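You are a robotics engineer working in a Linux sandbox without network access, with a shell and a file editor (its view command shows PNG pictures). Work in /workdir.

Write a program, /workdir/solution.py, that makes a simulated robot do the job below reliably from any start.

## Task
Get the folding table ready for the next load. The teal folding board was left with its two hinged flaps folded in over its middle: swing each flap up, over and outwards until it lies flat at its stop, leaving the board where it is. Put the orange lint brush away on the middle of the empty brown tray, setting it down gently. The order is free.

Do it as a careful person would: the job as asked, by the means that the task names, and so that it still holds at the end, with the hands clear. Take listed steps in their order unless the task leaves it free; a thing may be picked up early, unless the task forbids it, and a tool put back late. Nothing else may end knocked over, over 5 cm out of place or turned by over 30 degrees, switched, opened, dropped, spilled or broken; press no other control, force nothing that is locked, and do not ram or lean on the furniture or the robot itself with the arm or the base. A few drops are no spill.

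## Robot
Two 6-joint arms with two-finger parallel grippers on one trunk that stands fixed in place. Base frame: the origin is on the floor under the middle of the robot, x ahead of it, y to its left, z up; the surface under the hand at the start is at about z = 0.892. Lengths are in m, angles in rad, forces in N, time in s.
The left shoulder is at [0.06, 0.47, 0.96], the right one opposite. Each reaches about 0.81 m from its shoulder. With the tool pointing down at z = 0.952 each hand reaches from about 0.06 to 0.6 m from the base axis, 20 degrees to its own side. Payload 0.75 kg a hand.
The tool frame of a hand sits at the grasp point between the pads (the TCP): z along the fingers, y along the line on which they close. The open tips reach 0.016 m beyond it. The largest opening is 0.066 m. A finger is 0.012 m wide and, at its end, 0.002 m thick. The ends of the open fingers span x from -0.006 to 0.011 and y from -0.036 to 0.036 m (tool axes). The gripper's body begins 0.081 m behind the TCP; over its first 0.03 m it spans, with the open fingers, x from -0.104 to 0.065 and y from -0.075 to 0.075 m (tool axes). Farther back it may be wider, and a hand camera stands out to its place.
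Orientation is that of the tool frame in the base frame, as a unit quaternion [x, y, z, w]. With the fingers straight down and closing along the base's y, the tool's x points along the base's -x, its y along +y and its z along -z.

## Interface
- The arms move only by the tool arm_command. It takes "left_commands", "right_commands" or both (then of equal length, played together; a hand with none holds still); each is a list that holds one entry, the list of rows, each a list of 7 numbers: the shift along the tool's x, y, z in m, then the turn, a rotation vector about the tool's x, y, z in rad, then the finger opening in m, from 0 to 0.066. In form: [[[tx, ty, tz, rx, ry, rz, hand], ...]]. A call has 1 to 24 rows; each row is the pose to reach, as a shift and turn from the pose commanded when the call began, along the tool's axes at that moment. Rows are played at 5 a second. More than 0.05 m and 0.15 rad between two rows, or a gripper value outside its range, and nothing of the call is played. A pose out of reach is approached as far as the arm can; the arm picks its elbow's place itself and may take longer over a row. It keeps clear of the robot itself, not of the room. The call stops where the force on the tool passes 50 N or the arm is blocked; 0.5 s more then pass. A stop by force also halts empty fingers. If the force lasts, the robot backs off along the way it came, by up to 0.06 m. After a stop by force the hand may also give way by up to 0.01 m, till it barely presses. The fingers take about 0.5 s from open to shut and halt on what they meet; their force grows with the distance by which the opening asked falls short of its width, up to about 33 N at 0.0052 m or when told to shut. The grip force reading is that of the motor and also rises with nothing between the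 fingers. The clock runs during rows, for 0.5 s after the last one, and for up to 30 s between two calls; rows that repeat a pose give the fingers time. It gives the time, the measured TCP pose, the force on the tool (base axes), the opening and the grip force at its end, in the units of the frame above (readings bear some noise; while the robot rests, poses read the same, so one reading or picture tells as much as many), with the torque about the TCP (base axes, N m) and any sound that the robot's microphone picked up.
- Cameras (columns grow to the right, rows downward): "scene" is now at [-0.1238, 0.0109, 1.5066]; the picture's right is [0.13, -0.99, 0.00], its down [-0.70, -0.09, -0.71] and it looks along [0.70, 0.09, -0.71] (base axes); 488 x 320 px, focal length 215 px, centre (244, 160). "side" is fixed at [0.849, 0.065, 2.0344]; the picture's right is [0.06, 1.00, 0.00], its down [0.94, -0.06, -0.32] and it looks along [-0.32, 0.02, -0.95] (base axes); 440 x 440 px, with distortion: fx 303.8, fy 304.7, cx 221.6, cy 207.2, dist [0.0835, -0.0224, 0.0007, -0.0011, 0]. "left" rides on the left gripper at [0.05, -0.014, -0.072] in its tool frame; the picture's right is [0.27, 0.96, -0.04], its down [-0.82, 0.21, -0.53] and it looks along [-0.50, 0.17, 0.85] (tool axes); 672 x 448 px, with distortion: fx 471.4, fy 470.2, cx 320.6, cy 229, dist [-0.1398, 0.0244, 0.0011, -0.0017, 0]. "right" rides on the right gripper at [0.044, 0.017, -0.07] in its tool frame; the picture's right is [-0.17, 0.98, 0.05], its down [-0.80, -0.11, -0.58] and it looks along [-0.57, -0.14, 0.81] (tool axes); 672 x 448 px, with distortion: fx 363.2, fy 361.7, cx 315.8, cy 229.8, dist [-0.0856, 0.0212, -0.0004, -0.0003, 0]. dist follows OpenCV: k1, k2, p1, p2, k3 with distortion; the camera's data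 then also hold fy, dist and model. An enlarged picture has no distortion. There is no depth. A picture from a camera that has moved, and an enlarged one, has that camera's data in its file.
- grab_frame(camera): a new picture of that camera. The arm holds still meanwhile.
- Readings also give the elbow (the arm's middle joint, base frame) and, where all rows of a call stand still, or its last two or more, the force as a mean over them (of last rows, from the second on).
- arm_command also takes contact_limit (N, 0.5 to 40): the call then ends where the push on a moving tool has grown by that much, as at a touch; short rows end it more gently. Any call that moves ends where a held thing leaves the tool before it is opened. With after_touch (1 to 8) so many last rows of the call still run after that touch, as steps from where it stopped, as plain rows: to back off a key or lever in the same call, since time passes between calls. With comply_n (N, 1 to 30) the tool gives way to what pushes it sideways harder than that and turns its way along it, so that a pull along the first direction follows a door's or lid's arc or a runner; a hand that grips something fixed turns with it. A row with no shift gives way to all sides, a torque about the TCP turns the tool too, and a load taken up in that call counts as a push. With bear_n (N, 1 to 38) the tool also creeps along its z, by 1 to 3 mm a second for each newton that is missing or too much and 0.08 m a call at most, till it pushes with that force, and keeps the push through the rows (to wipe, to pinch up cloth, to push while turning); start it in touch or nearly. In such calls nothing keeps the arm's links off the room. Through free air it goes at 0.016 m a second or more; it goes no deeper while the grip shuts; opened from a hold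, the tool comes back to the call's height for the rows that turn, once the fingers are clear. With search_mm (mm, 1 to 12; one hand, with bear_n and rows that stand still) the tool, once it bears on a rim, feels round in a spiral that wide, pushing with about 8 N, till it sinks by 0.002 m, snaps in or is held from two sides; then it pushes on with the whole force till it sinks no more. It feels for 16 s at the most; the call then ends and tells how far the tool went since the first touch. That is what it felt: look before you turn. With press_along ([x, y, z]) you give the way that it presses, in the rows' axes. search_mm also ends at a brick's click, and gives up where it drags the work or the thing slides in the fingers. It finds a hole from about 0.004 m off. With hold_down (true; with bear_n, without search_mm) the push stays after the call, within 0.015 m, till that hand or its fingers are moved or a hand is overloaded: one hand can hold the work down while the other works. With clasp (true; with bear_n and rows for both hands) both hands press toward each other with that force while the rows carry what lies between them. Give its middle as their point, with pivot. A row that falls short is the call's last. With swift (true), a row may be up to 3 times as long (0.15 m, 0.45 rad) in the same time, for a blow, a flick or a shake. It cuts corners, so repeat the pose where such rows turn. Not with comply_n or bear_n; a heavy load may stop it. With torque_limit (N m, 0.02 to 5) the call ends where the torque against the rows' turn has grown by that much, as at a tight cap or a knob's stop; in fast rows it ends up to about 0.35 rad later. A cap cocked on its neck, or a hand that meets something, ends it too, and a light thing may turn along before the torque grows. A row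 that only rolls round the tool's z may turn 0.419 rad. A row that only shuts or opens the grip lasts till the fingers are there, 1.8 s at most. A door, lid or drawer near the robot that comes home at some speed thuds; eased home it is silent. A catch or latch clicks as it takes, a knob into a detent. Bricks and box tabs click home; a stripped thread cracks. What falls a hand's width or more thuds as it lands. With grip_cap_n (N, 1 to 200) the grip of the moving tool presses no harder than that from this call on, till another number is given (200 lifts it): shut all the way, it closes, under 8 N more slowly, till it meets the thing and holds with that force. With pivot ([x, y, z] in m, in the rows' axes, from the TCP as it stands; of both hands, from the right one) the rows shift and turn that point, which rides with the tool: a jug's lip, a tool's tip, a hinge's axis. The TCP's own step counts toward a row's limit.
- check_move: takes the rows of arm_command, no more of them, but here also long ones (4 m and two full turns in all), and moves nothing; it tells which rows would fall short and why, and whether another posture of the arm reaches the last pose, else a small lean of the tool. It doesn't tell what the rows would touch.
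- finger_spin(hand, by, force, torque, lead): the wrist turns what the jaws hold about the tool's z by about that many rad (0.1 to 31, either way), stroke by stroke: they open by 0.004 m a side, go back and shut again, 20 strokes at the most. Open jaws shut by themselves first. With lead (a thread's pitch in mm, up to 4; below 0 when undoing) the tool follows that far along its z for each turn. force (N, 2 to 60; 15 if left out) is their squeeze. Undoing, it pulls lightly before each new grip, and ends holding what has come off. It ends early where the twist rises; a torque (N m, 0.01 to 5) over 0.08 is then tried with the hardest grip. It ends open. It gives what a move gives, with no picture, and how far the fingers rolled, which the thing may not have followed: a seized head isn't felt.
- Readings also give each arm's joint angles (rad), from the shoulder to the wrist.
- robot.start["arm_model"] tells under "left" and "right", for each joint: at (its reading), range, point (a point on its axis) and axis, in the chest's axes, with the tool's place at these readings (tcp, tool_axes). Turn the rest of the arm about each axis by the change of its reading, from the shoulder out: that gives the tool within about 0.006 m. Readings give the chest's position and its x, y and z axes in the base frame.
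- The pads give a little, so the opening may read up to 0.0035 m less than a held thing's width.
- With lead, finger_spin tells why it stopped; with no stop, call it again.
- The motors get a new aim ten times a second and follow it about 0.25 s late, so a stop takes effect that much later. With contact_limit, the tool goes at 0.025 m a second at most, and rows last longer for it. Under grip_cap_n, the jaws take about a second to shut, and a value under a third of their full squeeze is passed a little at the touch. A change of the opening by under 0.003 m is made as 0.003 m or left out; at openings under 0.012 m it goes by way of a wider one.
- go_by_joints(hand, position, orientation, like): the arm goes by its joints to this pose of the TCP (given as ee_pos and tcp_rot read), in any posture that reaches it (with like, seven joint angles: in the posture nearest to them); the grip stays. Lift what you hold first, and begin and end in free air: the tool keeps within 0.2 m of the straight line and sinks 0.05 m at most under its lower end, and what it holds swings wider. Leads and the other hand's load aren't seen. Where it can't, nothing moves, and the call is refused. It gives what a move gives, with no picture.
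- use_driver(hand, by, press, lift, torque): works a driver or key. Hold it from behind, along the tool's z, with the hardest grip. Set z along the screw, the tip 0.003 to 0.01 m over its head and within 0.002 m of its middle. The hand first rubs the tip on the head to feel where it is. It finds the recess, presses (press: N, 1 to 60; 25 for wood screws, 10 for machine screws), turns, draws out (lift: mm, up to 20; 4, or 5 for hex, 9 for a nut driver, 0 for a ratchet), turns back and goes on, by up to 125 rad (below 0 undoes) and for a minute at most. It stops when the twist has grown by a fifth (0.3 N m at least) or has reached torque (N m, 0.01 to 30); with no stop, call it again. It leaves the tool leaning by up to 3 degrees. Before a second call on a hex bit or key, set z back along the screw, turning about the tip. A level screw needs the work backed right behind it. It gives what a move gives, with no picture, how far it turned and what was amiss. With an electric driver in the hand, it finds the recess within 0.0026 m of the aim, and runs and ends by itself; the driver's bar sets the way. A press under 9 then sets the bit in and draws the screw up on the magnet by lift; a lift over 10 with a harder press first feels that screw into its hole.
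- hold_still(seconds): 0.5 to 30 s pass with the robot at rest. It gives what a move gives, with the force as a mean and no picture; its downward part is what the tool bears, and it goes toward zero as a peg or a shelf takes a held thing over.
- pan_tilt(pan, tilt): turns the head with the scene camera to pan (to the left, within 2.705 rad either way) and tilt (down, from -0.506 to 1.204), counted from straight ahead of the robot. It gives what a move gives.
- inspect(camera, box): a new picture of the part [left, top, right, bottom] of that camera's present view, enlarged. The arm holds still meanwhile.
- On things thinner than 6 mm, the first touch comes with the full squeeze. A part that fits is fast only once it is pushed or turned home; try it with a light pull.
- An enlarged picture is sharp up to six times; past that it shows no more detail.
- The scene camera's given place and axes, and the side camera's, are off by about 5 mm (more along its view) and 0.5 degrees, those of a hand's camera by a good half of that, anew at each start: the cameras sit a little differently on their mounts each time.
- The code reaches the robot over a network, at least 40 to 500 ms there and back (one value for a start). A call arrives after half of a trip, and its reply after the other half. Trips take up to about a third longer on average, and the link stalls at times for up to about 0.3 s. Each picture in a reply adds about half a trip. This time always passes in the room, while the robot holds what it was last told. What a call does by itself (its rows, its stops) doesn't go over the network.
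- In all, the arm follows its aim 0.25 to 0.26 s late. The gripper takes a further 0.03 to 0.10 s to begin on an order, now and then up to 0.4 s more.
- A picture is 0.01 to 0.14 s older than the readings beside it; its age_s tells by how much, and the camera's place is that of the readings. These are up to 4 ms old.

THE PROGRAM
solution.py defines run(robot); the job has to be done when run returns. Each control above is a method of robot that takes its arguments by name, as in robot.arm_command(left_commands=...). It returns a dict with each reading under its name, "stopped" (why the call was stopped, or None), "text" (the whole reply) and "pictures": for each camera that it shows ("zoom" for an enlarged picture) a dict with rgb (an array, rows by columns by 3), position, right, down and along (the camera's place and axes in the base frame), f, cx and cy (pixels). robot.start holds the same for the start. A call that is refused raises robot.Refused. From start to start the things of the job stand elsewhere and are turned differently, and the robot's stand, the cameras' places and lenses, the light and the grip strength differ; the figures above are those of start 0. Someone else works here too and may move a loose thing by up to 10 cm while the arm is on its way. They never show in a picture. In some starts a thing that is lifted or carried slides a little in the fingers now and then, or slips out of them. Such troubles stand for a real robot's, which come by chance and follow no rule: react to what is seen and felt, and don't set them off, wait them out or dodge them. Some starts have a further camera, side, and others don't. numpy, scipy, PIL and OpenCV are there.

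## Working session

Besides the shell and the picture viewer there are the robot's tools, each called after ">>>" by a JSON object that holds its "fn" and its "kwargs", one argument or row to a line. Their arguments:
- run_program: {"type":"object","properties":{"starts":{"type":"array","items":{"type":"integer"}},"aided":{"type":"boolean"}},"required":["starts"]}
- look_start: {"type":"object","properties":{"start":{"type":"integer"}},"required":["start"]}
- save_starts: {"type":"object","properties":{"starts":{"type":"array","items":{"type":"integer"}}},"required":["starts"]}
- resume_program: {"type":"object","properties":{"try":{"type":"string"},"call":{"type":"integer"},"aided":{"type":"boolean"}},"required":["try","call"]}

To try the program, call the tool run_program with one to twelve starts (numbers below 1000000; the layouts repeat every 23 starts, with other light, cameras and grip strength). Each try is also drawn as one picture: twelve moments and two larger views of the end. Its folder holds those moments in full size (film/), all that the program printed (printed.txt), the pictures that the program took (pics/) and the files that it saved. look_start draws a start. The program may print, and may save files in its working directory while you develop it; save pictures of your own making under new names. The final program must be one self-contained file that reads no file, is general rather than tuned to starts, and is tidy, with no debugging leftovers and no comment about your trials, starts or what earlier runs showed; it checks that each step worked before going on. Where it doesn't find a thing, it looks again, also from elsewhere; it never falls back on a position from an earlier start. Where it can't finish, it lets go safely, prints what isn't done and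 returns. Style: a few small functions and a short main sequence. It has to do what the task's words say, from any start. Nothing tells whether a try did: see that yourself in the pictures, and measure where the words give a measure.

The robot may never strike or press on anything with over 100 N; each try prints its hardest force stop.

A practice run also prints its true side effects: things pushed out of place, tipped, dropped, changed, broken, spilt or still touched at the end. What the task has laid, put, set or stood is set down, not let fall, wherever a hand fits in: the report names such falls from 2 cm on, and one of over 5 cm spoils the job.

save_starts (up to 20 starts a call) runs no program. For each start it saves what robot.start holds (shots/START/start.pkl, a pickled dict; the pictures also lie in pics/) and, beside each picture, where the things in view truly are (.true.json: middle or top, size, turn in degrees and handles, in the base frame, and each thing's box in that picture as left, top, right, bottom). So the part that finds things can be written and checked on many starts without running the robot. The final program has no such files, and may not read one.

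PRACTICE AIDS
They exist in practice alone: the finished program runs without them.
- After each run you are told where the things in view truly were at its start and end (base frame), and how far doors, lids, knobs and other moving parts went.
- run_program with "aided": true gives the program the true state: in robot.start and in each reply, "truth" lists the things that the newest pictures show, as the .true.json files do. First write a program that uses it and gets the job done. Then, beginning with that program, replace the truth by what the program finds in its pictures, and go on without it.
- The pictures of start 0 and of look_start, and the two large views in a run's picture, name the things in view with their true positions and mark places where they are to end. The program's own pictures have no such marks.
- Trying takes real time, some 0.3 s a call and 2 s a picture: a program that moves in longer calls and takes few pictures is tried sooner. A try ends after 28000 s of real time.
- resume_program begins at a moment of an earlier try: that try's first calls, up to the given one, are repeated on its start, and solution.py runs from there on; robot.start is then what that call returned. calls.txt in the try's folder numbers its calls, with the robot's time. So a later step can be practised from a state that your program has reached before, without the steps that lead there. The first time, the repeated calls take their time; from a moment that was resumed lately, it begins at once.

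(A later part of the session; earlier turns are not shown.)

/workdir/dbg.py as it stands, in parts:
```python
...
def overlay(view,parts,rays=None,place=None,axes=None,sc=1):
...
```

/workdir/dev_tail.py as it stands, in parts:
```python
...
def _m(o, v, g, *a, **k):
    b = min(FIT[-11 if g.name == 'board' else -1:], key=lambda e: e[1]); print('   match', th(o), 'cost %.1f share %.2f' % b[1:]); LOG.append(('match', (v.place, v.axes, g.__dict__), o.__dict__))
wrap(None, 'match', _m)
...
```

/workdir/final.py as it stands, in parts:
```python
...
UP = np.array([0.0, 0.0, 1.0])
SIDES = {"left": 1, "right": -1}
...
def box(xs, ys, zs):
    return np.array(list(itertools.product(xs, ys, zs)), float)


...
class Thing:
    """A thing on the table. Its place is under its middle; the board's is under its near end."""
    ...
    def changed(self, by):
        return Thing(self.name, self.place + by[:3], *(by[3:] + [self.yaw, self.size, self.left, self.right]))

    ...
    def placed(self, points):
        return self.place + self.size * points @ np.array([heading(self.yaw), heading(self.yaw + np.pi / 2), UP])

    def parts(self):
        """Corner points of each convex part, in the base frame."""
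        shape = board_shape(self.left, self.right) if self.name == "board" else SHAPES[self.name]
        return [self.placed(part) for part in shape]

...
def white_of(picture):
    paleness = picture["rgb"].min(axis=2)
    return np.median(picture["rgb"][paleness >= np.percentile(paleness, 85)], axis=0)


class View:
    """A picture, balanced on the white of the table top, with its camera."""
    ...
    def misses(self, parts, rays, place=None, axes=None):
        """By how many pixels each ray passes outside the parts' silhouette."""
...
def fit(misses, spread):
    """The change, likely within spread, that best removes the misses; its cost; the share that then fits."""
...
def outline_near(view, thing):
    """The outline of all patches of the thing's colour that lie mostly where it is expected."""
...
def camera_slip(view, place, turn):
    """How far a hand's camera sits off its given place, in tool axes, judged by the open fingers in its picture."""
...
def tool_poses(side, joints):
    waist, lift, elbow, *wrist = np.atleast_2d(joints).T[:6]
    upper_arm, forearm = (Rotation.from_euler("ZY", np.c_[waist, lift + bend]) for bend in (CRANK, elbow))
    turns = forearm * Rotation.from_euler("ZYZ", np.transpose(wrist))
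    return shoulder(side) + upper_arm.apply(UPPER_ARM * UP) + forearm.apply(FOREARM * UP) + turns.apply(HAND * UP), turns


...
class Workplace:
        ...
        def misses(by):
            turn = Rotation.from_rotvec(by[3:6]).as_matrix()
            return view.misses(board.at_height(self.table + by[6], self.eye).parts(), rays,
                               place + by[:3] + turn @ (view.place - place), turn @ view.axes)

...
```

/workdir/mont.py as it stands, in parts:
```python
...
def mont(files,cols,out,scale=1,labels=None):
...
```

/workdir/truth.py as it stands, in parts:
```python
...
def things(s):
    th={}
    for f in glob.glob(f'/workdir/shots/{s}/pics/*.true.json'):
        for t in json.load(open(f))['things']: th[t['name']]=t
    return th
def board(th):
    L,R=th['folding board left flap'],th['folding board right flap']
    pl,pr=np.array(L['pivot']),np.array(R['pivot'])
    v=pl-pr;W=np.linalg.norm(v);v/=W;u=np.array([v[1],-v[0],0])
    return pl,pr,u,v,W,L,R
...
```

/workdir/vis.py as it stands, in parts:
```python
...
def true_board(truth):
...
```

>>> {"fn": "run_program", "kwargs": {
  "starts": [0,7,9,6],
  "aided": true
}}

```text
start 0: the program ran to its end; ended at 112 s after 41 calls; force stops 0; side effects: none; picture: runs/006_start0/film.png
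truly, at the start (base frame, m): folding board right flap middle [0.839, 0.339, 0.948], turned to 140.8 degrees (shut 0.0, open 160.0); folding board left flap middle [0.837, 0.404, 0.931], turned to 160.0 degrees (shut 0.0, open 160.0); lint brush middle [0.512, 0.216, 0.911], turned -95.0 degrees; amenity tray middle [0.409, -0.02, 0.899], turned 145.0 degrees; sock pair middle [0.435, 0.536, 0.901]; sock pair middle [0.436, 0.688, 0.901]; laundry token middle [0.64, -0.359, 0.897], turned 103.0 degrees
truly, at the end (base frame, m): folding board right flap middle [0.839, 0.339, 0.948], turned to 140.8 degrees (shut 0.0, open 160.0); folding board left flap middle [0.837, 0.404, 0.931], turned to 160.0 degrees (shut 0.0, open 160.0); lint brush middle [0.512, 0.216, 0.911], turned -95.0 degrees; amenity tray middle [0.409, -0.02, 0.899], turned 145.0 degrees; sock pair middle [0.435, 0.536, 0.901]; sock pair middle [0.436, 0.688, 0.901]
truly, parts that move: folding board right flap turns from 0 (shut) to 160 (open) degrees: 140.8 at the start, 140.8 to 140.8 on the way, 140.8 at the end; folding board left flap turns from 0 (shut) to 160 (open) degrees: 160 at the start, 160 to 160 on the way, 160 at the end
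.232 1.103] err mm [-0.7 -3.2  0.6] ways [-1.  1. -1.  1.  1. -1.] trim [ 1.  1.  3.  9.  1. -1.] w 0.0659 F [-15.2, 15.4, -11.6] 
   [23] grab_frame {'camera': 'left'} [('right flap', 140.8), (' left flap', 160.0), ('lint brush', ([0.512, 0.216, 0.911], -95.0)), ('enity tray', ([0.409, -0.02, 0.899], 145.0))]
   [25] t=70.1 l to [0.536 0.487 1.15 ] err mm [-1.7  2.2 -1.8] ways [ 1.  1. -1. -1.  1.  1.] trim [ 1.  5. -7. -5.  1.  1.] w 0.0659 F [-23.2, -3.8, -15.9] 
   [26] grab_frame {'camera': 'left'} [('right flap', 140.8), (' left flap', 160.0), ('lint brush', ([0.512, 0.216, 0.911], -95.0)), ('enity tray', ([0.409, -0.02, 0.899], 145.0))]
   [28] t=78.1 l to [0.524 0.394 1.044] err mm [ 2.   0.5 -2.3] ways [-1. -1.  1.  1. -1. -1.] trim [-1. -5.  1. -5. -3.  0.] w 0.0659 F [20.1, -0.9, 4.8] 
   [29] grab_frame {'camera': 'left'} [('right flap', 140.8), (' left flap', 160.0), ('lint brush', ([0.512, 0.216, 0.911], -95.0)), ('enity tray', ([0.409, -0.02, 0.899], 145.0))]
   [30] t=83.6 l to [0.511 0.345 1.112] err mm [-0.7 -1.5  3. ] ways [-1.  1. -1.  1.  1.  1.] trim [ 0. -3.  9.  2. -6. -5.] w 0.0659 F [-12.7, 7.0, -7.6] 
   [31] grab_frame {'camera': 'left'} [('right flap', 140.8), (' left flap', 160.0), ('lint brush', ([0.512, 0.216, 0.911], -95.0)), ('enity tray', ([0.409, -0.02, 0.899], 145.0))]
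   [33] t=91.9 l to [0.5   0.208 1.072] err mm [ 0.5 -2.  -1. ] ways [-1.  1. -1.  1. -1. -1.] trim [ 1.  0.  2.  7.  8. -4.] w 0.0659 F [-16.0, 17.6, -8.2] 
   [34] grab_frame {'camera': 'left'} [('right flap', 140.8), (' left flap', 160.0), ('lint brush', ([0.512, 0.216, 0.911], -95.0)), ('enity tray', ([0.409, -0.02, 0.899], 145.0))]
   [36] t=101.8 l to [0.485 0.383 1.18 ] err mm [-0.1  1.6 -1.7] ways [ 1. -1. -1. -1.  1.  1.] trim [ 1. -5.  5. -1. -1.  3.] w 0.0659 F [-0.7, -0.6, -10.0] 
   [37] grab_frame {'camera': 'left'} [('right flap', 140.8), (' left flap', 160.0), ('lint brush', ([0.512, 0.216, 0.911], -95.0)), ('enity tray', ([0.409, -0.02, 0.899], 145.0))]
   [38] t=106.5 l to [0.483 0.491 1.118] err mm [ 0.3  0.4 -1. ] ways [ 1. -1.  1. -1. -1.  1.] trim [ 4. -5.  3. -9.  3. -0.] w 0.0659 F [18.0, 4.1, 8.8] 
   [39] grab_frame {'camera': 'left'} [('right flap', 140.8), (' left flap', 160.0), ('lint brush', ([0.512, 0.216, 0.911], -95.0)), ('enity tray', ([0.409, -0.02, 0.899], 145.0))]
   [40] t=110.3 l to [0.378 0.484 1.234] err mm [-1.5  0.4 -1. ] ways [ 1. -1.  1. -1.  1. -1.] trim [-2. -1. -6. -4.  2.  5.] w 0.0659 F [12.3, 2.6, 11.5]

start 7: the program ran to its end; ended at 185 s after 79 calls; force stops 0; side effects: none; picture: runs/006_start7/film.png
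truly, at the start (base frame, m): folding board right flap middle [0.772, 0.065, 0.89], turned to 140.8 degrees (shut 0.0, open 160.0); folding board left flap middle [0.771, 0.129, 0.874], turned to 160.0 degrees (shut 0.0, open 160.0); lint brush middle [0.369, -0.011, 0.851], turned 179.0 degrees; amenity tray middle [0.362, -0.243, 0.841], turned 129.0 degrees; sock pair middle [0.397, 0.255, 0.844]; sock pair middle [0.399, 0.397, 0.844]; room key card middle [0.568, -0.156, 0.835], turned -81.0 degrees; room key card middle [0.536, -0.31, 0.835], turned -92.0 degrees
truly, at the end (base frame, m): folding board right flap middle [0.772, 0.065, 0.89], turned to 140.8 degrees (shut 0.0, open 160.0); folding board left flap middle [0.771, 0.129, 0.874], turned to 160.0 degrees (shut 0.0, open 160.0); lint brush middle [0.369, -0.011, 0.851], turned 179.0 degrees; amenity tray middle [0.362, -0.243, 0.841], turned 129.0 degrees; sock pair middle [0.399, 0.397, 0.844]; face cloth middle [0.433, 0.643, 0.838], its own corners [[0.583, 0.529, 0.838], [0.551, 0.778, 0.838], [0.296, 0.75, 0.84], [0.329, 0.501, 0.838]], 100% lying open; sock pair middle [0.397, 0.255, 0.844]; laundry token middle [0.575, -0.527, 0.839], turned 107.0 degrees; dollar coin middle [0.581, -0.491, 0.839], turned 122.0 degrees
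truly, parts that move: folding board right flap turns from 0 (shut) to 160 (open) degrees: 140.8 at the start, 140.8 to 140.8 on the way, 140.8 at the end; folding board left flap turns from 0 (shut) to 160 (open) degrees: 160 at the start, 160 to 160 on the way, 160 at the end
 -1.  1.  1. -1. -1.] trim [ 0.  2. -8. -7.  6.  8.] w 0.0660 F [9.0, 13.3, 2.6] 
   [62] grab_frame {'camera': 'right'} [('right flap', 140.8), (' left flap', 160.0), ('lint brush', ([0.369, -0.011, 0.851], 179.0)), ('enity tray', ([0.362, -0.243, 0.841], 129.0))]
   [64] t=153.2 r to [0.315 0.008 1.014] err mm [1.7 0.3 3.5] ways [ 1.  1. -1. -1.  1.  1.] trim [  3.   3.   2. -16.   1.  15.] w 0.0660 F [-2.5, -12.1, -1.1] 
   [65] grab_frame {'camera': 'right'} [('right flap', 140.8), (' left flap', 160.0), ('lint brush', ([0.369, -0.011, 0.851], 179.0)), ('enity tray', ([0.362, -0.243, 0.841], 129.0))]
   [67] t=161.6 r to [0.372 0.054 1.004] err mm [-2.2  1.5 -1.7] ways [ 1.  1. -1.  1.  1. -1.] trim [-3.  2. -4. -6.  5.  2.] w 0.0660 F [-7.7, -24.8, -5.9] 
   [68] grab_frame {'camera': 'right'} [('right flap', 140.8), (' left flap', 160.0), ('lint brush', ([0.369, -0.011, 0.851], 179.0)), ('enity tray', ([0.362, -0.243, 0.841], 129.0))]
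   [70] t=167.9 r to [ 0.46  -0.006  0.99 ] err mm [ 1.5 -0.9 -1.2] ways [-1. -1.  1.  1. -1. -1.] trim [-4. -2.  0.  7. -1. -6.] w 0.0660 F [13.7, 18.6, 2.6] 
   [71] grab_frame {'camera': 'right'} [('right flap', 140.8), (' left flap', 160.0), ('lint brush', ([0.369, -0.011, 0.851], 179.0)), ('enity tray', ([0.362, -0.243, 0.841], 129.0))]
   [72] t=173.4 r to [ 0.381 -0.02   0.985] err mm [ 0.5 -1.2 -0.9] ways [ 1. -1.  1. -1. -1.  1.] trim [  1.  -1.  -0. -11.   0.  11.] w 0.0660 F [8.7, 16.0, -0.4] 
   [73] grab_frame {'camera': 'right'} [('right flap', 140.8), (' left flap', 160.0), ('lint brush', ([0.369, -0.011, 0.851], 179.0)), ('enity tray', ([0.362, -0.243, 0.841], 129.0))]
   [74] t=176.5 r to [0.366 0.002 1.031] err mm [-0.2  0.4  1.2] ways [ 1.  1. -1.  1.  1.  1.] trim [-1. -1.  1. -3. -1.  4.] w 0.0660 F [-6.3, -16.5, -5.3] 
   [75] grab_frame {'camera': 'right'} [('right flap', 140.8), (' left flap', 160.0), ('lint brush', ([0.369, -0.011, 0.851], 179.0)), ('enity tray', ([0.362, -0.243, 0.841], 129.0))]
   [76] t=179.5 r to [0.357 0.055 0.969] err mm [-0.2 -0.6  1.1] ways [ 1.  1. -1. -1.  1.  1.] trim [-1.  4. -4. -5.  1. -1.] w 0.0660 F [-3.7, -16.3, -1.4] 
   [77] grab_frame {'camera': 'right'} [('right flap', 140.8), (' left flap', 160.0), ('lint brush', ([0.369, -0.011, 0.851], 179.0)), ('enity tray', ([0.362, -0.243, 0.841], 129.0))]
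   [78] t=182.4 r to [ 0.299 -0.014  1.125] err mm [ 1.2  0.2 -3.5] ways [ 1. -1.  1.  1.  1.  1.] trim [  3.  -1.  -4. -10.   2.  -1.] w 0.0660 F [4.6, 18.3, 5.2]

start 9: the program ran to its end; ended at 193 s after 80 calls; force stops 0; side effects: none; picture: runs/006_start9/film.png
truly, at the start (base frame, m): folding board right flap middle [0.829, 0.035, 0.934], turned to 140.8 degrees (shut 0.0, open 160.0); folding board left flap middle [0.833, 0.105, 0.916], turned to 160.0 degrees (shut 0.0, open 160.0); lint brush middle [0.371, -0.16, 0.892], turned 8.0 degrees; amenity tray middle [0.367, -0.339, 0.881], turned -96.0 degrees; sock pair middle [0.445, 0.262, 0.883]; room key card middle [0.566, -0.214, 0.874], turned -89.0 degrees; room key card middle [0.556, -0.375, 0.874], turned -128.0 degrees; sock pair middle [0.457, 0.412, 0.883]
truly, at the end (base frame, m): folding board right flap middle [0.829, 0.035, 0.934], turned to 140.8 degrees (shut 0.0, open 160.0); folding board left flap middle [0.833, 0.105, 0.916], turned to 160.0 degrees (shut 0.0, open 160.0); lint brush middle [0.371, -0.16, 0.892], turned 8.0 degrees; amenity tray middle [0.367, -0.339, 0.881], turned -96.0 degrees; sock pair middle [0.457, 0.412, 0.883]; sock pair middle [0.445, 0.262, 0.883]; room key card middle [0.556, -0.375, 0.874], turned -128.0 degrees; laundry token middle [0.585, -0.518, 0.879], turned -167.0 degrees; dollar coin middle [0.588, -0.555, 0.879], turned 136.0 degrees; face cloth middle [0.51, 0.669, 0.877], its own corners [[0.661, 0.538, 0.877], [0.643, 0.804, 0.877], [0.373, 0.792, 0.879], [0.39, 0.526, 0.877]], 100% lying open; quarter coin middle [0.614, -0.512, 0.879], turned 114.0 degrees; laundry token middle [0.592, -0.597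, 0.879], turned 121.0 degrees
truly, parts that move: folding board right flap turns from 0 (shut) to 160 (open) degrees: 140.8 at the start, 140.8 to 140.8 on the way, 140.8 at the end; folding board left flap turns from 0 (shut) to 160 (open) degrees: 160 at the start, 160 to 160 on the way, 160 at the end
[ 1.  1.  1. -1. -1.  1.] trim [-2.  0. -2. -1.  3.  2.] w 0.0660 F [0.6, 0.0, 4.3] 
   [63] grab_frame {'camera': 'right'} [('right flap', 140.8), (' left flap', 160.0), ('lint brush', ([0.371, -0.16, 0.892], 8.0)), ('enity tray', ([0.367, -0.339, 0.881], -96.0))]
   [65] t=158.0 r to [ 0.498 -0.016  1.029] err mm [-0.2 -2.  -0.1] ways [-1.  1. -1.  1.  1. -1.] trim [  1.   7. -12.  -1.   6.  -4.] w 0.0660 F [-19.2, -19.5, -7.8] 
   [66] grab_frame {'camera': 'right'} [('right flap', 140.8), (' left flap', 160.0), ('lint brush', ([0.371, -0.16, 0.892], 8.0)), ('enity tray', ([0.367, -0.339, 0.881], -96.0))]
   [67] t=163.5 r to [ 0.418 -0.029  1.024] err mm [ 1.   2.4 -1.5] ways [ 1. -1.  1. -1. -1.  1.] trim [-2. -5.  1.  4. -1. -0.] w 0.0660 F [12.5, 17.6, 2.7] 
   [68] grab_frame {'camera': 'right'} [('right flap', 140.8), (' left flap', 160.0), ('lint brush', ([0.371, -0.16, 0.892], 8.0)), ('enity tray', ([0.367, -0.339, 0.881], -96.0))]
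   [69] t=166.8 r to [ 0.403 -0.008  1.07 ] err mm [ 0.4 -0.9  1.9] ways [ 1.  1. -1.  1.  1.  1.] trim [ 1.  3. -8. -0.  9. -1.] w 0.0660 F [-10.4, -20.3, -9.3] 
   [70] grab_frame {'camera': 'right'} [('right flap', 140.8), (' left flap', 160.0), ('lint brush', ([0.371, -0.16, 0.892], 8.0)), ('enity tray', ([0.367, -0.339, 0.881], -96.0))]
   [71] t=169.8 r to [0.395 0.045 1.008] err mm [ 0.  -1.6 -0.8] ways [ 1.  1. -1. -1.  1.  1.] trim [  4.   9. -17.  -8.  11.   1.] w 0.0660 F [-8.4, -26.5, -6.5] 
   [72] grab_frame {'camera': 'right'} [('right flap', 140.8), (' left flap', 160.0), ('lint brush', ([0.371, -0.16, 0.892], 8.0)), ('enity tray', ([0.367, -0.339, 0.881], -96.0))]
   [74] t=179.6 r to [ 0.509 -0.051  1.027] err mm [-0.4  2.5 -2.9] ways [-1. -1.  1.  1. -1. -1.] trim [-2. -1. -6.  4.  5.  1.] w 0.0660 F [19.8, 15.1, 2.6] 
   [75] grab_frame {'camera': 'right'} [('right flap', 140.8), (' left flap', 160.0), ('lint brush', ([0.371, -0.16, 0.892], 8.0)), ('enity tray', ([0.367, -0.339, 0.881], -96.0))]
   [77] t=187.8 r to [ 0.407 -0.026  1.114] err mm [-0.9 -2.1  1.7] ways [ 1.  1. -1. -1.  1.  1.] trim [  1.   9. -15.  -2.   5.   1.] w 0.0660 F [-13.3, -21.2, -14.5] 
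   [78] grab_frame {'camera': 'right'} [('right flap', 140.8), (' left flap', 160.0), ('lint brush', ([0.371, -0.16, 0.892], 8.0)), ('enity tray', ([0.367, -0.339, 0.881], -96.0))]
   [79] t=190.7 r to [ 0.33  -0.124  1.265] err mm [-0.1  4.2 -0.6] ways [ 1. -1.  1. -1.  1. -1.] trim [-6. -6.  2.  2. -1.  2.] w 0.0660 F [10.9, 12.4, 12.5]

start 6: the program ran to its end; ended at 177 s after 68 calls; force stops 0; side effects: none; picture: runs/006_start6/film.png
truly, at the start (base frame, m): folding board right flap middle [0.835, -0.374, 0.97], turned to 140.8 degrees (shut 0.0, open 160.0); folding board left flap middle [0.838, -0.303, 0.952], turned to 160.0 degrees (shut 0.0, open 160.0); lint brush middle [0.49, -0.473, 0.928], turned -168.0 degrees; amenity tray middle [0.355, -0.79, 0.916], turned 134.0 degrees; face cloth middle [0.501, 0.279, 0.911], its own corners [[0.658, 0.145, 0.911], [0.638, 0.42, 0.911], [0.358, 0.405, 0.913], [0.378, 0.13, 0.911]], 100% lying open; sock pair middle [0.437, -0.143, 0.918]
truly, at the end (base frame, m): folding board right flap middle [0.835, -0.374, 0.97], turned to 140.8 degrees (shut 0.0, open 160.0); folding board left flap middle [0.838, -0.303, 0.952], turned to 160.0 degrees (shut 0.0, open 160.0); lint brush middle [0.49, -0.473, 0.928], turned -168.0 degrees; amenity tray middle [0.355, -0.79, 0.916], turned 134.0 degrees; face cloth middle [0.501, 0.279, 0.911], its own corners [[0.658, 0.145, 0.911], [0.638, 0.42, 0.911], [0.358, 0.405, 0.913], [0.378, 0.13, 0.911]], 100% lying open; sock pair middle [0.437, -0.143, 0.918]
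truly, parts that move: folding board right flap turns from 0 (shut) to 160 (open) degrees: 140.8 at the start, 140.8 to 140.8 on the way, 140.8 at the end; folding board left flap turns from 0 (shut) to 160 (open) degrees: 160 at the start, 160 to 160 on the way, 160 at the end
ys [-1. -1. -1.  1. -1.  1.] trim [ 4. -0. -6. -1.  3.  9.] w 0.0659 F [0.9, 0.7, -7.6] 
   [50] grab_frame {'camera': 'right'} [('right flap', 140.8), (' left flap', 160.0), ('lint brush', ([0.49, -0.473, 0.928], -168.0)), ('enity tray', ([0.355, -0.79, 0.916], 134.0))]
   [52] t=134.2 r to [ 0.486 -0.279  1.051] err mm [0.  3.1 1.7] ways [ 1.  1. -1. -1.  1.  1.] trim [ 0. -1.  1. -7.  3.  5.] w 0.0659 F [-14.0, -10.9, -8.9] 
   [53] grab_frame {'camera': 'right'} [('right flap', 140.8), (' left flap', 160.0), ('lint brush', ([0.49, -0.473, 0.928], -168.0)), ('enity tray', ([0.355, -0.79, 0.916], 134.0))]
   [55] t=142.6 r to [ 0.468 -0.349  1.043] err mm [-0.3 -0.5 -1.5] ways [-1. -1.  1.  1. -1. -1.] trim [-1. -3. -0. -1.  1. -3.] w 0.0659 F [13.4, 7.8, 3.4] 
   [56] grab_frame {'camera': 'right'} [('right flap', 140.8), (' left flap', 160.0), ('lint brush', ([0.49, -0.473, 0.928], -168.0)), ('enity tray', ([0.355, -0.79, 0.916], 134.0))]
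   [57] t=147.3 r to [ 0.372 -0.353  1.077] err mm [-1.   1.1 -0.5] ways [ 1. -1.  1.  1.  1.  1.] trim [-7. -4. -0.  3. -3. -8.] w 0.0659 F [12.4, 3.7, 4.0] 
   [58] grab_frame {'camera': 'right'} [('right flap', 140.8), (' left flap', 160.0), ('lint brush', ([0.49, -0.473, 0.928], -168.0)), ('enity tray', ([0.355, -0.79, 0.916], 134.0))]
   [60] t=156.5 r to [ 0.505 -0.318  1.125] err mm [ 1.5 -2.5  1.1] ways [-1.  1. -1.  1.  1.  1.] trim [-2.  4. -9.  5. 10.  1.] w 0.0659 F [-22.0, -5.7, -15.3] 
   [61] grab_frame {'camera': 'right'} [('right flap', 140.8), (' left flap', 160.0), ('lint brush', ([0.49, -0.473, 0.928], -168.0)), ('enity tray', ([0.355, -0.79, 0.916], 134.0))]
   [62] t=160.8 r to [ 0.522 -0.248  1.039] err mm [ 0.   1.7 -0.3] ways [ 1.  1. -1. -1.  1.  1.] trim [-1. -5.  8. -4.  1.  4.] w 0.0659 F [-24.9, -18.2, -12.1] 
   [63] grab_frame {'camera': 'right'} [('right flap', 140.8), (' left flap', 160.0), ('lint brush', ([0.49, -0.473, 0.928], -168.0)), ('enity tray', ([0.355, -0.79, 0.916], 134.0))]
   [65] t=170.0 r to [ 0.451 -0.369  1.206] err mm [ 0.4 -1.9 -5.3] ways [-1. -1.  1.  1.  1. -1.] trim [ 1. -8. -4.  1. -0. -2.] w 0.0659 F [1.1, 1.0, -7.9] 
   [66] grab_frame {'camera': 'right'} [('right flap', 140.8), (' left flap', 160.0), ('lint brush', ([0.49, -0.473, 0.928], -168.0)), ('enity tray', ([0.355, -0.79, 0.916], 134.0))]
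   [67] t=174.6 r to [ 0.331 -0.404  1.319] err mm [ 0.2 -0.9  3.8] ways [ 1. -1.  1. -1.  1. -1.] trim [  4. -17.  20.   2. -10.   8.] w 0.0659 F [10.7, 5.9, 19.9]
```

```bash
cd /workdir && cp final.py f1.py && cat > an6.py <<'E'
from f1 import *; import pickle; from vis import true_board; from truth import things; from dbg import overlay; from mont import mont
np.set_printoptions(precision=1,suppress=True,linewidth=220)
OUT={}; ims=[]
for s in (0,7,9,6):
    L=pickle.load(open(f'runs/006_start{s}/log.pkl','rb')); board=Thing('board',*true_board(things(s)))
    for side in SIDES:
        D=[]
        for k,kw,r in L:
            if k=='follow': f=kw
            if k=='grab_frame' and kw['camera']==side:
                pic=r['pictures'][side]; v=View(pic,white_of(pic)); P,T=tool_poses(side,f['joints']); D.append((v,P[0],T[0],f,camera_slip(v,P[0],T[0])))
        if not D: continue
        S=np.array([d[4] for d in D]); slip=np.median(S,0); print(s,side,'slip',slip*1e3,S.std(0)*1e3); rows=[]
        for v,p,T,f,_ in D:
            v.place=v.place+T.apply(slip); rays=outline_near(v,board)
            def cam(by): R=Rotation.from_rotvec(by[3:]).as_matrix(); return p+by[:3]+R@(v.place-p),R@v.axes
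            m=lambda by: v.misses(board.parts(),rays,*cam(by))
            by,c,sh=fit(m,[.02]*3+[.1]*3)
            J=np.array([(m(by+e)-m(by-e))/2e-4 for e in np.eye(6)*1e-4]).T; C=np.linalg.inv(J.T@J*10/len(J)+np.diag(1/np.array([.02]*3+[.1]*3)**2))
            rows.append((f['joints'],f['ways'],by,C,sh)); ims.append(overlay(v,board.parts(),rays,*cam(by)))
            if s in(0,): print('  ',f['joints'],f['ways'],by[:3]*1e3,np.degrees(by[3:]),'%.2f'%sh,np.sqrt(np.diag(C))[:3]*1e3)
        OUT[s,side]=rows
pickle.dump(OUT,open('cal.pkl','wb')); mont(ims[:12],4,'v/a.png',.5)
E
python3 an6.py; cat > an7.py <<'E'
from f1 import *; import pickle
np.set_printoptions(precision=1,suppress=True,linewidth=220)
OUT=pickle.load(open('cal.pkl','rb'))
def jac(side,q):
    P,T=tool_poses(side,np.vstack([q,q+np.eye(6)*1e-5])); return np.c_[P[1:]-P[0],(T[1:]*T[0].inv()).as_rotvec()].T/1e-5
def grav(side,q):
    P,T=tool_poses(side,np.vstack([q,q+np.eye(6)*1e-5])); c=P-T.apply(UP*.11); return -(c[1:,2]-c[0,2])/1e-5
M={'const':lambda s,q,w:np.eye(6),'joint':lambda s,q,w:jac(s,q),'joint+grav':lambda s,q,w:np.c_[jac(s,q),jac(s,q)*grav(s,q)*[0,2,3,10,10,0]],
 'joint+rot':lambda s,q,w:np.c_[jac(s,q),np.eye(6)[:,3:]],'joint+const':lambda s,q,w:np.c_[jac(s,q),np.eye(6)],'joint+backl':lambda s,q,w:np.c_[jac(s,q),jac(s,q)*w*.2],
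 'joint+toolshift':lambda s,q,w:np.c_[jac(s,q),np.r_[tool_poses(s,q)[1][0].as_matrix(),np.zeros((3,3))]]}
for (s,side),rows in OUT.items():
    rows=[r for r in rows if r[4]>.8]; print(s,side,len(rows))
    for n,m in M.items():
        A=[m(side,r[0],r[1]) for r in rows]; Wt=[np.linalg.cholesky(np.linalg.inv(r[3]+np.diag([.001]*3+[.003]*3)**2)).T for r in rows]
        AA=np.vstack([w@a for w,a in zip(Wt,A)]+[np.eye(A[0].shape[1])/.04]); b=np.hstack([w@r[2] for w,r in zip(Wt,rows)]+[np.zeros(A[0].shape[1])])
        x=np.linalg.lstsq(AA,b,rcond=None)[0]; R=np.array([r[2]-a@x for r,a in zip(rows,A)]); rms=np.sqrt((R**2).mean(0))
        print('  %-16s chi %.2f'%(n,np.sqrt(np.mean((AA@x-b)**2))),rms[:3]*1e3,np.degrees(rms[3:]),x*1e3)
E
python3 an7.py
```

```text
0 left slip [-0.1  0.6  0.6] [0.4 0.4 0.5]
   [ 0.2 -0.1  1.8 -0.4  1.   2.1] [ 0.9  1.   1.  -1.  -1.   1. ] [-2.3  2.3  0.8] [ 2.1 -2.2 -0.3] 0.98 [1.1 6.3 4.3]
   [-0.1  0.   1.5 -0.1  1.3 -0.4] [-1.  1. -1.  1.  1. -1.] [-2.4 -1.7  5.8] [ 1.3 -2.6 -0.9] 0.99 [0.7 2.7 1.5]
   [ 0.2  0.   1.7 -0.6  1.2  0.2] [ 1.  1.  1. -1. -1.  1.] [-4.2  3.6 -1. ] [ 1.8 -2.2  0.1] 0.96 [0.9 1.4 1.9]
   [-1.   0.1  1.5  0.7  1.6 -1.7] [-1.   1.   1.   1.  -0.5 -1. ] [ -6.1 -14.8   5.6] [ 0.4 -1.5 -2.6] 0.97 [1.8 2.4 2.9]
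   [-0.1  0.4  1.1 -0.1  1.5  0.9] [ 1.  1. -1. -1. -1.  1.] [-1.9  0.6  2.8] [ 1.4 -2.7 -1. ] 0.98 [1.4 2.8 2.7]
   [-0.4 -0.   1.3  0.2  1.6 -0.3] [-1. -1.  1.  1.  1. -1.] [-2.8 -4.2  8.6] [ 0.7 -2.4 -1.5] 1.00 [1.2 4.3 2.6]
   [-0.3  0.2  1.3  0.2  1.4 -0.4] [ 1.  1.  1. -1. -1. -1.] [-2.7 -4.6  5.9] [ 1.  -2.5 -1.8] 0.98 [0.7 2.2 1.4]
   [-0.8  0.4  1.   0.6  1.8 -1.5] [-1.  1. -1.  1.  1. -1.] [ -4.3 -10.6   4.8] [ 0.5 -2.4 -2.4] 0.93 [2.8 2.3 2.5]
   [ 0.1  0.4  0.7 -0.3  1.8  1.7] [ 1.  1. -1. -1.  1.  1.] [-0.2  4.2  2.6] [ 1.  -2.2 -0.4] 0.99 [ 2.9  7.3 10.4]
   [-0.1  0.2  1.4 -0.2  1.3 -0.4] [-1. -1.  1.  1. -1. -1.] [-2.7 -2.4  4. ] [ 1.8 -2.7 -0.7] 0.95 [0.5 2.1 0.9]
   [-0.4  0.4  0.9  0.3  1.8  0.2] [-1.  1. -1.  1.  1.  1.] [-1.7 -3.2  6.6] [ 0.7 -2.3 -1.7] 0.99 [1.  3.3 1.7]
   [-0.8  0.6  0.9  0.7  1.7 -2.6] [-1.  1. -1.  1. -1. -1.] [ -2.  -18.6   8.3] [ 0.9 -1.6 -2.3] 0.96 [2.5 2.2 2.6]
   [-0.3  0.3  0.8  0.2  1.9  0.6] [ 1. -1. -1. -1.  1.  1.] [-1.1 -1.   7.3] [ 0.9 -2.3 -1.3] 0.97 [1.6 6.5 2.6]
   [ 0.3  0.1  1.3 -0.4  1.6  0.8] [ 1. -1.  1. -1. -1.  1.] [-2.7  6.1  1.4] [ 1.1 -2.2 -0.2] 0.99 [1.1 2.2 3.6]
7 left slip [-1.3  5.1  0.4] [0.3 0.2 0.4]
7 right slip [ 3.4  3.7 -2.9] [0.3 0.2 0.4]
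9 left slip [-0.2  2.  -0.3] [0.2 0.4 0.4]
9 right slip [ 2.7  2.8 -0.5] [0.4 0.4 0.4]
6 left slip [-1.7 -3.7  6.2] [1.4 1.1 2.4]
6 right slip [-1.1  0.6  4.5] [0.3 0.2 1. ]
0 left 14
  const            chi 3.00 [2.  6.9 3.7] [0.5 0.3 0.8] [ -1.3  -2.6   2.1  21.  -41.4 -21.9]
  joint            chi 1.61 [2.2 6.7 2. ] [0.5 0.2 0.3] [-13.7 -33.4  39.1  22.3 -49.   11.5]
  joint+grav       chi 1.29 [1.5 5.8 1.6] [0.8 0.2 0.2] [-15.7 -48.6  32.4  25.8 -43.4   8.9  -0.   17.7   0.2  23.1   6.6   0. ]
  joint+rot        chi 1.53 [2.2 6.4 1.9] [0.5 0.2 0.3] [-17.8 -35.4  39.7  27.1 -52.3  23.8  -3.1   7.3  16. ]
  joint+const      chi 0.76 [1.1 2.9 1.9] [0.4 0.2 0.2] [ -7.8  15.4  -7.4  26.6 -46.7  18.8 -14.3  -1.6   7.3  -1.8  -2.7   0.9]
  joint+backl      chi 1.32 [1.6 5.5 1.7] [0.5 0.2 0.3] [-14.8 -33.4  36.8  23.4 -45.6  10.6  24.2   4.9  -2.3  -1.4   4.7  18.8]
  joint+toolshift  chi 0.92 [1.7 2.4 2.4] [0.3 0.3 0.2] [-13.5 -14.1  21.3  23.  -42.9  13.1   3.7  -0.2  -7.1]
7 left 14
  const            chi 2.20 [3.  4.  5.2] [1.1 0.7 0.6] [ -2.5   1.    0.2 -49.   -3.1  -5.4]
  joint            chi 1.62 [3.4 3.5 4.9] [1.  0.4 0.2] [  3.3 -18.7  21.8 -27.8 -28.7   7.1]
  joint+grav       chi 1.54 [3.1 3.4 4.8] [1.  0.4 0.2] [  2.8  -5.7   8.9 -26.6 -23.8   6.5   0.  -13.   11.6   8.2 -14.4   0. ]
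  joint+rot        chi 1.53 [3.4 3.5 4.8] [0.9 0.3 0.1] [  2.6 -16.2  22.  -24.3 -25.   21.6 -16.   -3.7  14.7]
  joint+const      chi 1.41 [2.4 4.  4.8] [1.  0.3 0.2] [-20.6 -25.5  12.8 -21.7 -23.4   9.9   6.4  10.5  -8.1  -8.3   7.5  26.1]
  joint+backl      chi 1.55 [3.3 3.5 4.8] [1.  0.4 0.2] [  3.6 -18.2  21.6 -28.4 -28.2   7.6   1.   -7.2  -6.   -2.8  -4.2   3.9]
  joint+toolshift  chi 1.43 [2.7 2.9 4.8] [0.9 0.3 0.2] [  4.9 -17.7  18.  -29.  -29.2   8.6   2.9  -0.2   0.7]
7 right 14
  const            chi 1.03 [1.8 1.5 1.7] [0.3 0.3 0.2] [ -2.6   0.2  -0.2 -26.3 -33.   34.1]
  joint            chi 1.06 [2.5 1.7 2. ] [0.5 0.3 0.3] [  4.9 -10.7  19.6 -18.9 -14.7 -32.7]
  joint+grav       chi 0.79 [1.7 1.9 1.5] [0.4 0.2 0.2] [  8.1 -16.5  66.1 -29.  -10.5 -25.1   0.    4.9 -42.   11.7 -16.    0. ]
  joint+rot        chi 0.71 [1.4 1.6 1.2] [0.2 0.2 0.2] [  3.8  -9.5  16.6   0.7 -19.  -17.7 -29.6 -24.6   8.2]
  joint+const      chi 0.54 [0.7 1.3 0.8] [0.2 0.2 0.2] [  3.8   9.3  -4.9  -1.7 -18.3 -13.4  -3.   -5.1   2.5 -31.8 -22.1  12.7]
  joint+backl      chi 0.94 [2.1 1.7 1.8] [0.4 0.3 0.2] [  5.6 -10.3  18.2 -19.8 -12.4 -32.3   5.1   2.9  -6.2  -6.3  -1.1  -2.1]
  joint+toolshift  chi 0.62 [1.3 1.6 1.5] [0.3 0.3 0.2] [  5.7  12.7  -3.9 -20.8 -10.1 -33.6   2.4  -1.9  -7.8]
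9 left 13
  const            chi 2.49 [3.9 4.5 6. ] [1.5 0.8 0.8] [ -2.5   8.8   1.8 -21.6  20.3 -30.2]
  joint            chi 1.65 [4.4 4.9 6.2] [0.7 0.6 0.3] [ 13.8 -15.   12.7 -37.    6.   47.4]
  joint+grav       chi 1.57 [4.3 4.8 5.9] [0.7 0.7 0.3] [ 13.3 -27.5 -24.3 -35.6   9.3  47.1   0.   14.   34.9   8.2  -2.1   0. ]
  joint+rot        chi 1.50 [4.4 4.3 6. ] [0.7 0.5 0.3] [ 13.3 -18.4  17.1 -22.9   4.7  55.6 -21.1  15.2   4.7]
  joint+const      chi 1.42 [4.2 4.2 5.9] [0.8 0.5 0.3] [  4.3  -7.4   2.1 -22.7   5.9  51.6   0.2   6.7   0.1 -20.   16.7   9.1]
  joint+backl      chi 1.55 [4.3 4.6 6. ] [0.6 0.6 0.4] [ 13.8 -15.1  11.5 -36.8   7.3  47.9   4.3  10.9   5.6   1.3  -6.3  -8.1]
  joint+toolshift  chi 1.40 [3.4 3.3 5.8] [0.7 0.6 0.3] [ 15.6   3.8  -5.  -38.2   8.3  51.    3.4   0.4  -6.2]
9 right 14
  const            chi 2.82 [5.8 6.1 5.2] [0.4 0.8 0.9] [ -1.4   8.    0.8  26.6 -15.1  23.8]
  joint            chi 1.22 [3.6 2.9 2.6] [0.3 0.2 0.2] [  2.  -16.6  24.6  19.1 -46.2 -20.7]
  joint+grav       chi 0.86 [2.4 2.7 2. ] [0.3 0.2 0.2] [  5.7 -42.6  35.9   7.2 -34.4 -13.   -0.   20.4  -3.7  25.3 -30.    0. ]
  joint+rot        chi 0.91 [2.6 3.5 2.6] [0.2 0.2 0.3] [  4.3 -18.2  27.7  25.7 -50.6 -33.9  -3.1  -3.8 -19.8]
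  joint+const      chi 0.48 [2.  2.4 1.4] [0.2 0.2 0.2] [-10.5  14.9 -14.9  23.3 -50.  -31.1 -13.9  -5.    2.8  -9.1   2.7  -1. ]
  joint+backl      chi 0.99 [2.5 2.7 2.1] [0.3 0.2 0.3] [  1.9 -21.5  29.7  19.  -45.2 -20.7  11.7  -7.1 -17.7  -4.5   3.1  12.4]
  joint+toolshift  chi 0.60 [1.3 3.3 1.9] [0.2 0.2 0.2] [  0.9   4.1  -0.7  20.4 -38.4 -24.8   3.8   1.   -8.6]
6 left 10
  const            chi 1.51 [2.3 6.3 4. ] [0.3 0.3 0.3] [  4.   10.3  -0.6  36.1 -16.5 -33.9]
  joint            chi 1.46 [3.1 6.7 3.8] [0.5 0.4 0.5] [ 12.9 -26.6  44.8 -15.9  -7.3  64.4]
  joint+grav       chi 1.32 [2.9 6.4 3.7] [0.3 0.5 0.4] [ 13.1 -14.8  17.4 -13.4 -13.7  67.5   0.   -8.3  18.7  25.6  19.5   0. ]
  joint+rot        chi 1.38 [2.8 6.5 3.8] [0.4 0.3 0.4] [ 12.6 -28.3  46.9  -6.9  -9.9  61.2   1.    9.1  -4.9]
  joint+const      chi 1.14 [2.7 5.  3.7] [0.3 0.4 0.3] [ 36.   19.1 -43.9  -6.1  -1.   46.5 -19.9   2.5  -7.2  37.7  16.7 -39.3]
  joint+backl      chi 1.31 [2.7 6.3 3.6] [0.4 0.4 0.4] [ 12.8 -24.8  37.6 -17.4   0.3  66.6   8.6  -0.2  -0.1 -12.2  -0.1   2.7]
  joint+toolshift  chi 1.25 [2.2 5.5 4. ] [0.5 0.4 0.3] [ 15.6   7.8 -10.8 -22.9  12.   74.2   2.6  -2.5  -6.4]
6 right 12
  const            chi 1.93 [2.  2.6 3.9] [0.9 0.6 0.6] [-1.2 -2.   2.3  2.   4.6 36.1]
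  joint            chi 0.87 [1.9 2.2 3.9] [0.8 0.4 0.2] [ -7.8  -5.4   1.8  16.9   4.6 -45.9]
  joint+grav       chi 0.78 [1.9 2.2 3.5] [0.8 0.4 0.2] [ -7.4  -8.7  -4.   16.5   6.5 -46.1   0.    5.1   2.6  12.2   4.7   0. ]
  joint+rot        chi 0.78 [1.9 2.4 3.3] [0.8 0.3 0.3] [ -9.2  -8.8   3.4  15.7   0.6 -45.    0.3   8.4   3.6]
  joint+const      chi 0.74 [2.1 2.6 3.4] [0.8 0.4 0.3] [-18.7  -2.6  -1.8  16.9   0.3 -50.8  -2.9   3.4   0.8   0.8   7.7   7.1]
  joint+backl      chi 0.81 [1.8 2.2 4. ] [0.8 0.4 0.3] [ -7.7  -5.2   1.   16.7   4.8 -45.9   1.4   3.3   8.1   3.   -2.5  -4.6]
  joint+toolshift  chi 0.58 [1.8 3.7 3.1] [0.9 0.3 0.2] [ -7.1   8.7 -10.7  16.8   8.7 -47.2   2.2   1.2  -5.2]
```

View /workdir/v/a.png

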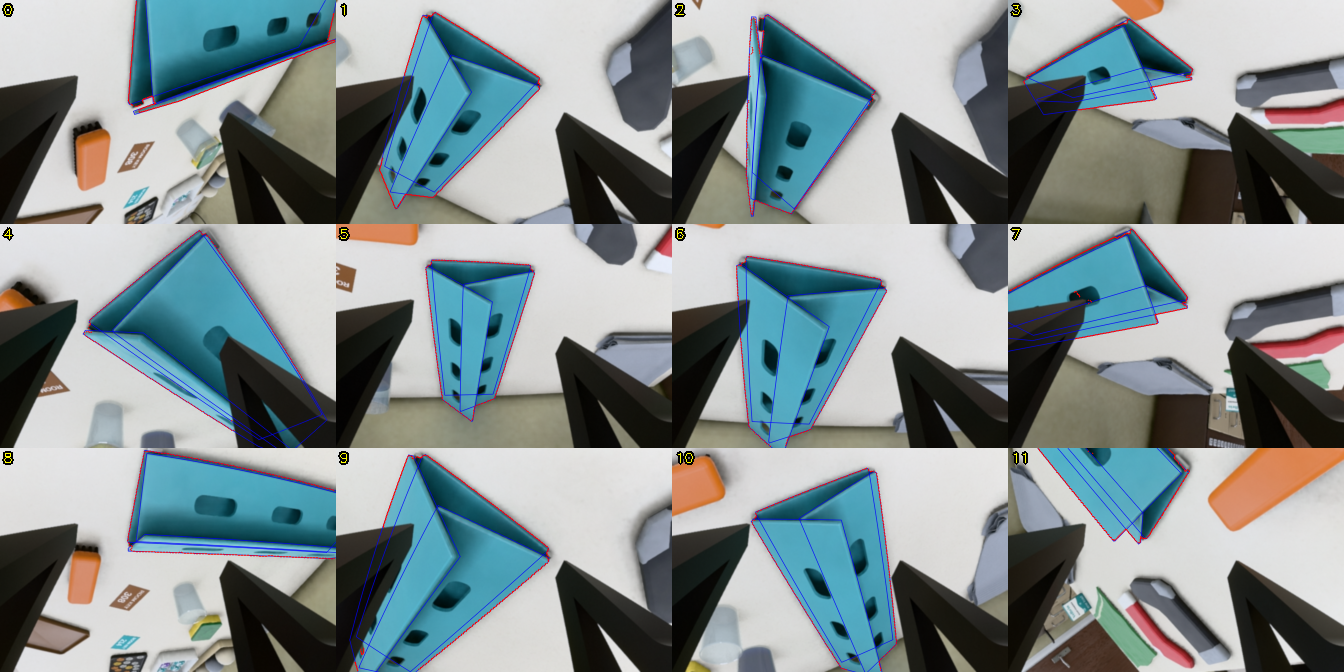

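```bash
cd /workdir && cat > an8.py <<'E'
from f1 import *; import f1,pickle,sys; from vis import true_board; from truth import things; from dbg import overlay; from mont import mont
from scipy.sparse import lil_matrix
np.set_printoptions(precision=1,suppress=True,linewidth=220)
D=[];ARM=[];ST=[0,7,9,6]; B={}
for s in ST:
    L=pickle.load(open(f'runs/006_start{s}/log.pkl','rb')); B[s]=Thing('board',*true_board(things(s)),np.radians(160),np.radians(140.8))
    for side in SIDES:
        d=[]
        for k,kw,r in L:
            if k=='follow': f=kw
            if k=='grab_frame' and kw['camera']==side:
                pic=r['pictures'][side]; v=View(pic,white_of(pic)); P,T=tool_poses(side,f['joints']); d.append([v,P[0],T[0],f,camera_slip(v,P[0],T[0])])
        if not d: continue
        slip=np.median([e[4] for e in d],0); ARM.append((s,side))
        for v,p,T,f,_ in d: D.append((len(ARM)-1,v,T.inv().apply(v.place-p)+slip,T.inv().as_matrix()@v.axes,f,outline_near(v,B[s])[::2]))
def shape(k,l,r):
    plate=box((k[0],3.077+k[1]),(0.018+k[2],0.738+k[3]),(-.0155-k[4],.0155+k[4]))-(.0455+k[5])*UP
    fl=[(Rotation.from_rotvec([a,0,0]).apply(plate)+[0,.5,.067+k[6]])*[1,sg,1] for sg,a in((1,l),(-1,r))]
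    return [box((k[10],3.077+k[1]),(-.482-k[7],.482+k[7]),(.004+k[8],.035+k[9]))]+fl
NG=11+3+1+2
def geo(x,d):
    a,v,cp,ca,f,rays=d; s,side=ARM[a]; o=x[NG+6*a:NG+6*a+6]; bb=x[NG+6*len(ARM)+5*ST.index(s):][:5]
    b=B[s].changed(np.r_[bb,0,0]); P,T=tool_poses(side,f['joints']+o-f['ways']*x[15]+x[16]*np.array([0,1,0,0,0,0]))
    return [b.placed(p) for p in shape(x[:11],b.left,b.right)],rays,P[0]+T[0].apply(cp+x[11:14]),T[0].as_matrix()@ca
for name,ts in(('tool shift free',.01),('no tool shift',1e-5)):
    sp=np.r_[[.01]*11,[ts]*3,1,.005,.01,[.01,.01,.01,.04,.04,.04]*len(ARM),[.0007,.0005,.0003,.002,.0003]*4]
    def res(z):
        x=z*sp; m=np.concatenate([d[1].misses(*geo(x,d))+x[14] for d in D]); return np.r_[np.sign(m)*np.sqrt(np.log1p((m/1.5)**2))*.5,z]
    n=sum(len(d[5]) for d in D); S=lil_matrix((n+len(sp),len(sp))); S[:n,:NG]=1; i=0
    for d in D:
        k=len(d[5]); S[i:i+k,NG+6*d[0]:NG+6*d[0]+6]=1; j=NG+6*len(ARM)+5*ST.index(ARM[d[0]][0]); S[i:i+k,j:j+5]=1; i+=k
    S[np.arange(n,n+len(sp)),np.arange(len(sp))]=1
    x=np.zeros(len(sp)); x[NG:NG+42]=np.array([-13,0,0,23,-43,13, 5,0,0,-29,-29,9, 5,0,0,-20,-10,-33, 15,0,0,-38,8,51, 1,0,0,20,-38,-25, 15,0,0,-23,12,70, -7,0,0,17,9,-47])/1e3
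    r=least_squares(res,x/sp,jac_sparsity=S,max_nfev=40,x_scale='jac'); x=r.x*sp
    m=np.concatenate([d[1].misses(*geo(x,d))+x[14] for d in D])
    print(name,'cost %.1f'%r.cost,'median px %.2f'%np.median(abs(m)),'shape e-3',x[:11]*1e3,'tool',x[11:14]*1e3,'px %.2f'%x[14],'backlash,sag',x[15:17]*1e3); print(x[NG:NG+42].reshape(-1,6)*1e3); print(x[NG+42:].reshape(-1,5)*1e3)
mont([overlay(D[i][1],*geo(x,D[i]))for i in(2,9,16,20)],2,'v/a.png',1)
E
time python3 an8.py
```

```text
tool shift free cost 864.6 median px 0.54 shape e-3 [ 17.6  -5.3   1.  -11.9  -3.6  -9.3   2.2  -5.8  -9.7  -3.5  16.7] tool [0.8 0.  0.8] px 0.40 backlash,sag [0.1 2. ]
[[ -8.7  -7.8  10.2  22.  -44.4  20.7]
 [  7.7  -4.6   1.8 -27.9 -25.5  11. ]
 [ -4.1   0.5   4.4 -13.8 -18.1 -39.3]
 [ 19.5   4.6  -6.  -34.9  10.3  48.3]
 [ -1.5   4.1  -2.1  24.9 -41.1 -36. ]
 [  9.8   1.4   3.3 -10.8   4.4  55.2]
 [ -6.3   4.6  -4.8  15.2   4.7 -54.2]]
[[ 3.   0.2 -0.  -3.7  0. ]
 [ 1.8 -0.5  0.1  0.3  0.5]
 [-0.8  2.2  0.2  8.7 -0.8]
 [-2.6 -0.  -0.3  6.4  0.1]]
no tool shift cost 905.6 median px 0.60 shape e-3 [ 14.8 -21.8   4.5 -13.4  -4.9  -8.7  12.1  -8.6   3.3   7.5  14.6] tool [ 0. -0.  0.] px 0.09 backlash,sag [0.1 3.4]
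[[ -9.   -8.8   8.   22.1 -41.3  20.4]
 [  6.7  -3.5  -3.  -27.7 -22.2  11. ]
 [ -4.5   0.8   0.5 -13.6 -15.5 -40. ]
 [ 18.3   4.2  -9.8 -34.5  14.1  48.6]
 [ -1.4   4.9  -7.   25.1 -38.4 -35.5]
 [ 10.    1.5  -0.5 -11.2   5.   55.2]
 [ -6.    4.9  -9.2  15.6   8.2 -53.2]]
[[ 2.7  0.2  0.  -3.6 -0. ]
 [ 1.8 -0.8  0.1 -0.3  0.3]
 [-1.1  2.1  0.3  7.5 -0.9]
 [-2.6  0.3 -0.3  6.   0.2]]
real	0m34.027s
user	0m38.819s
sys	0m0.699s
```

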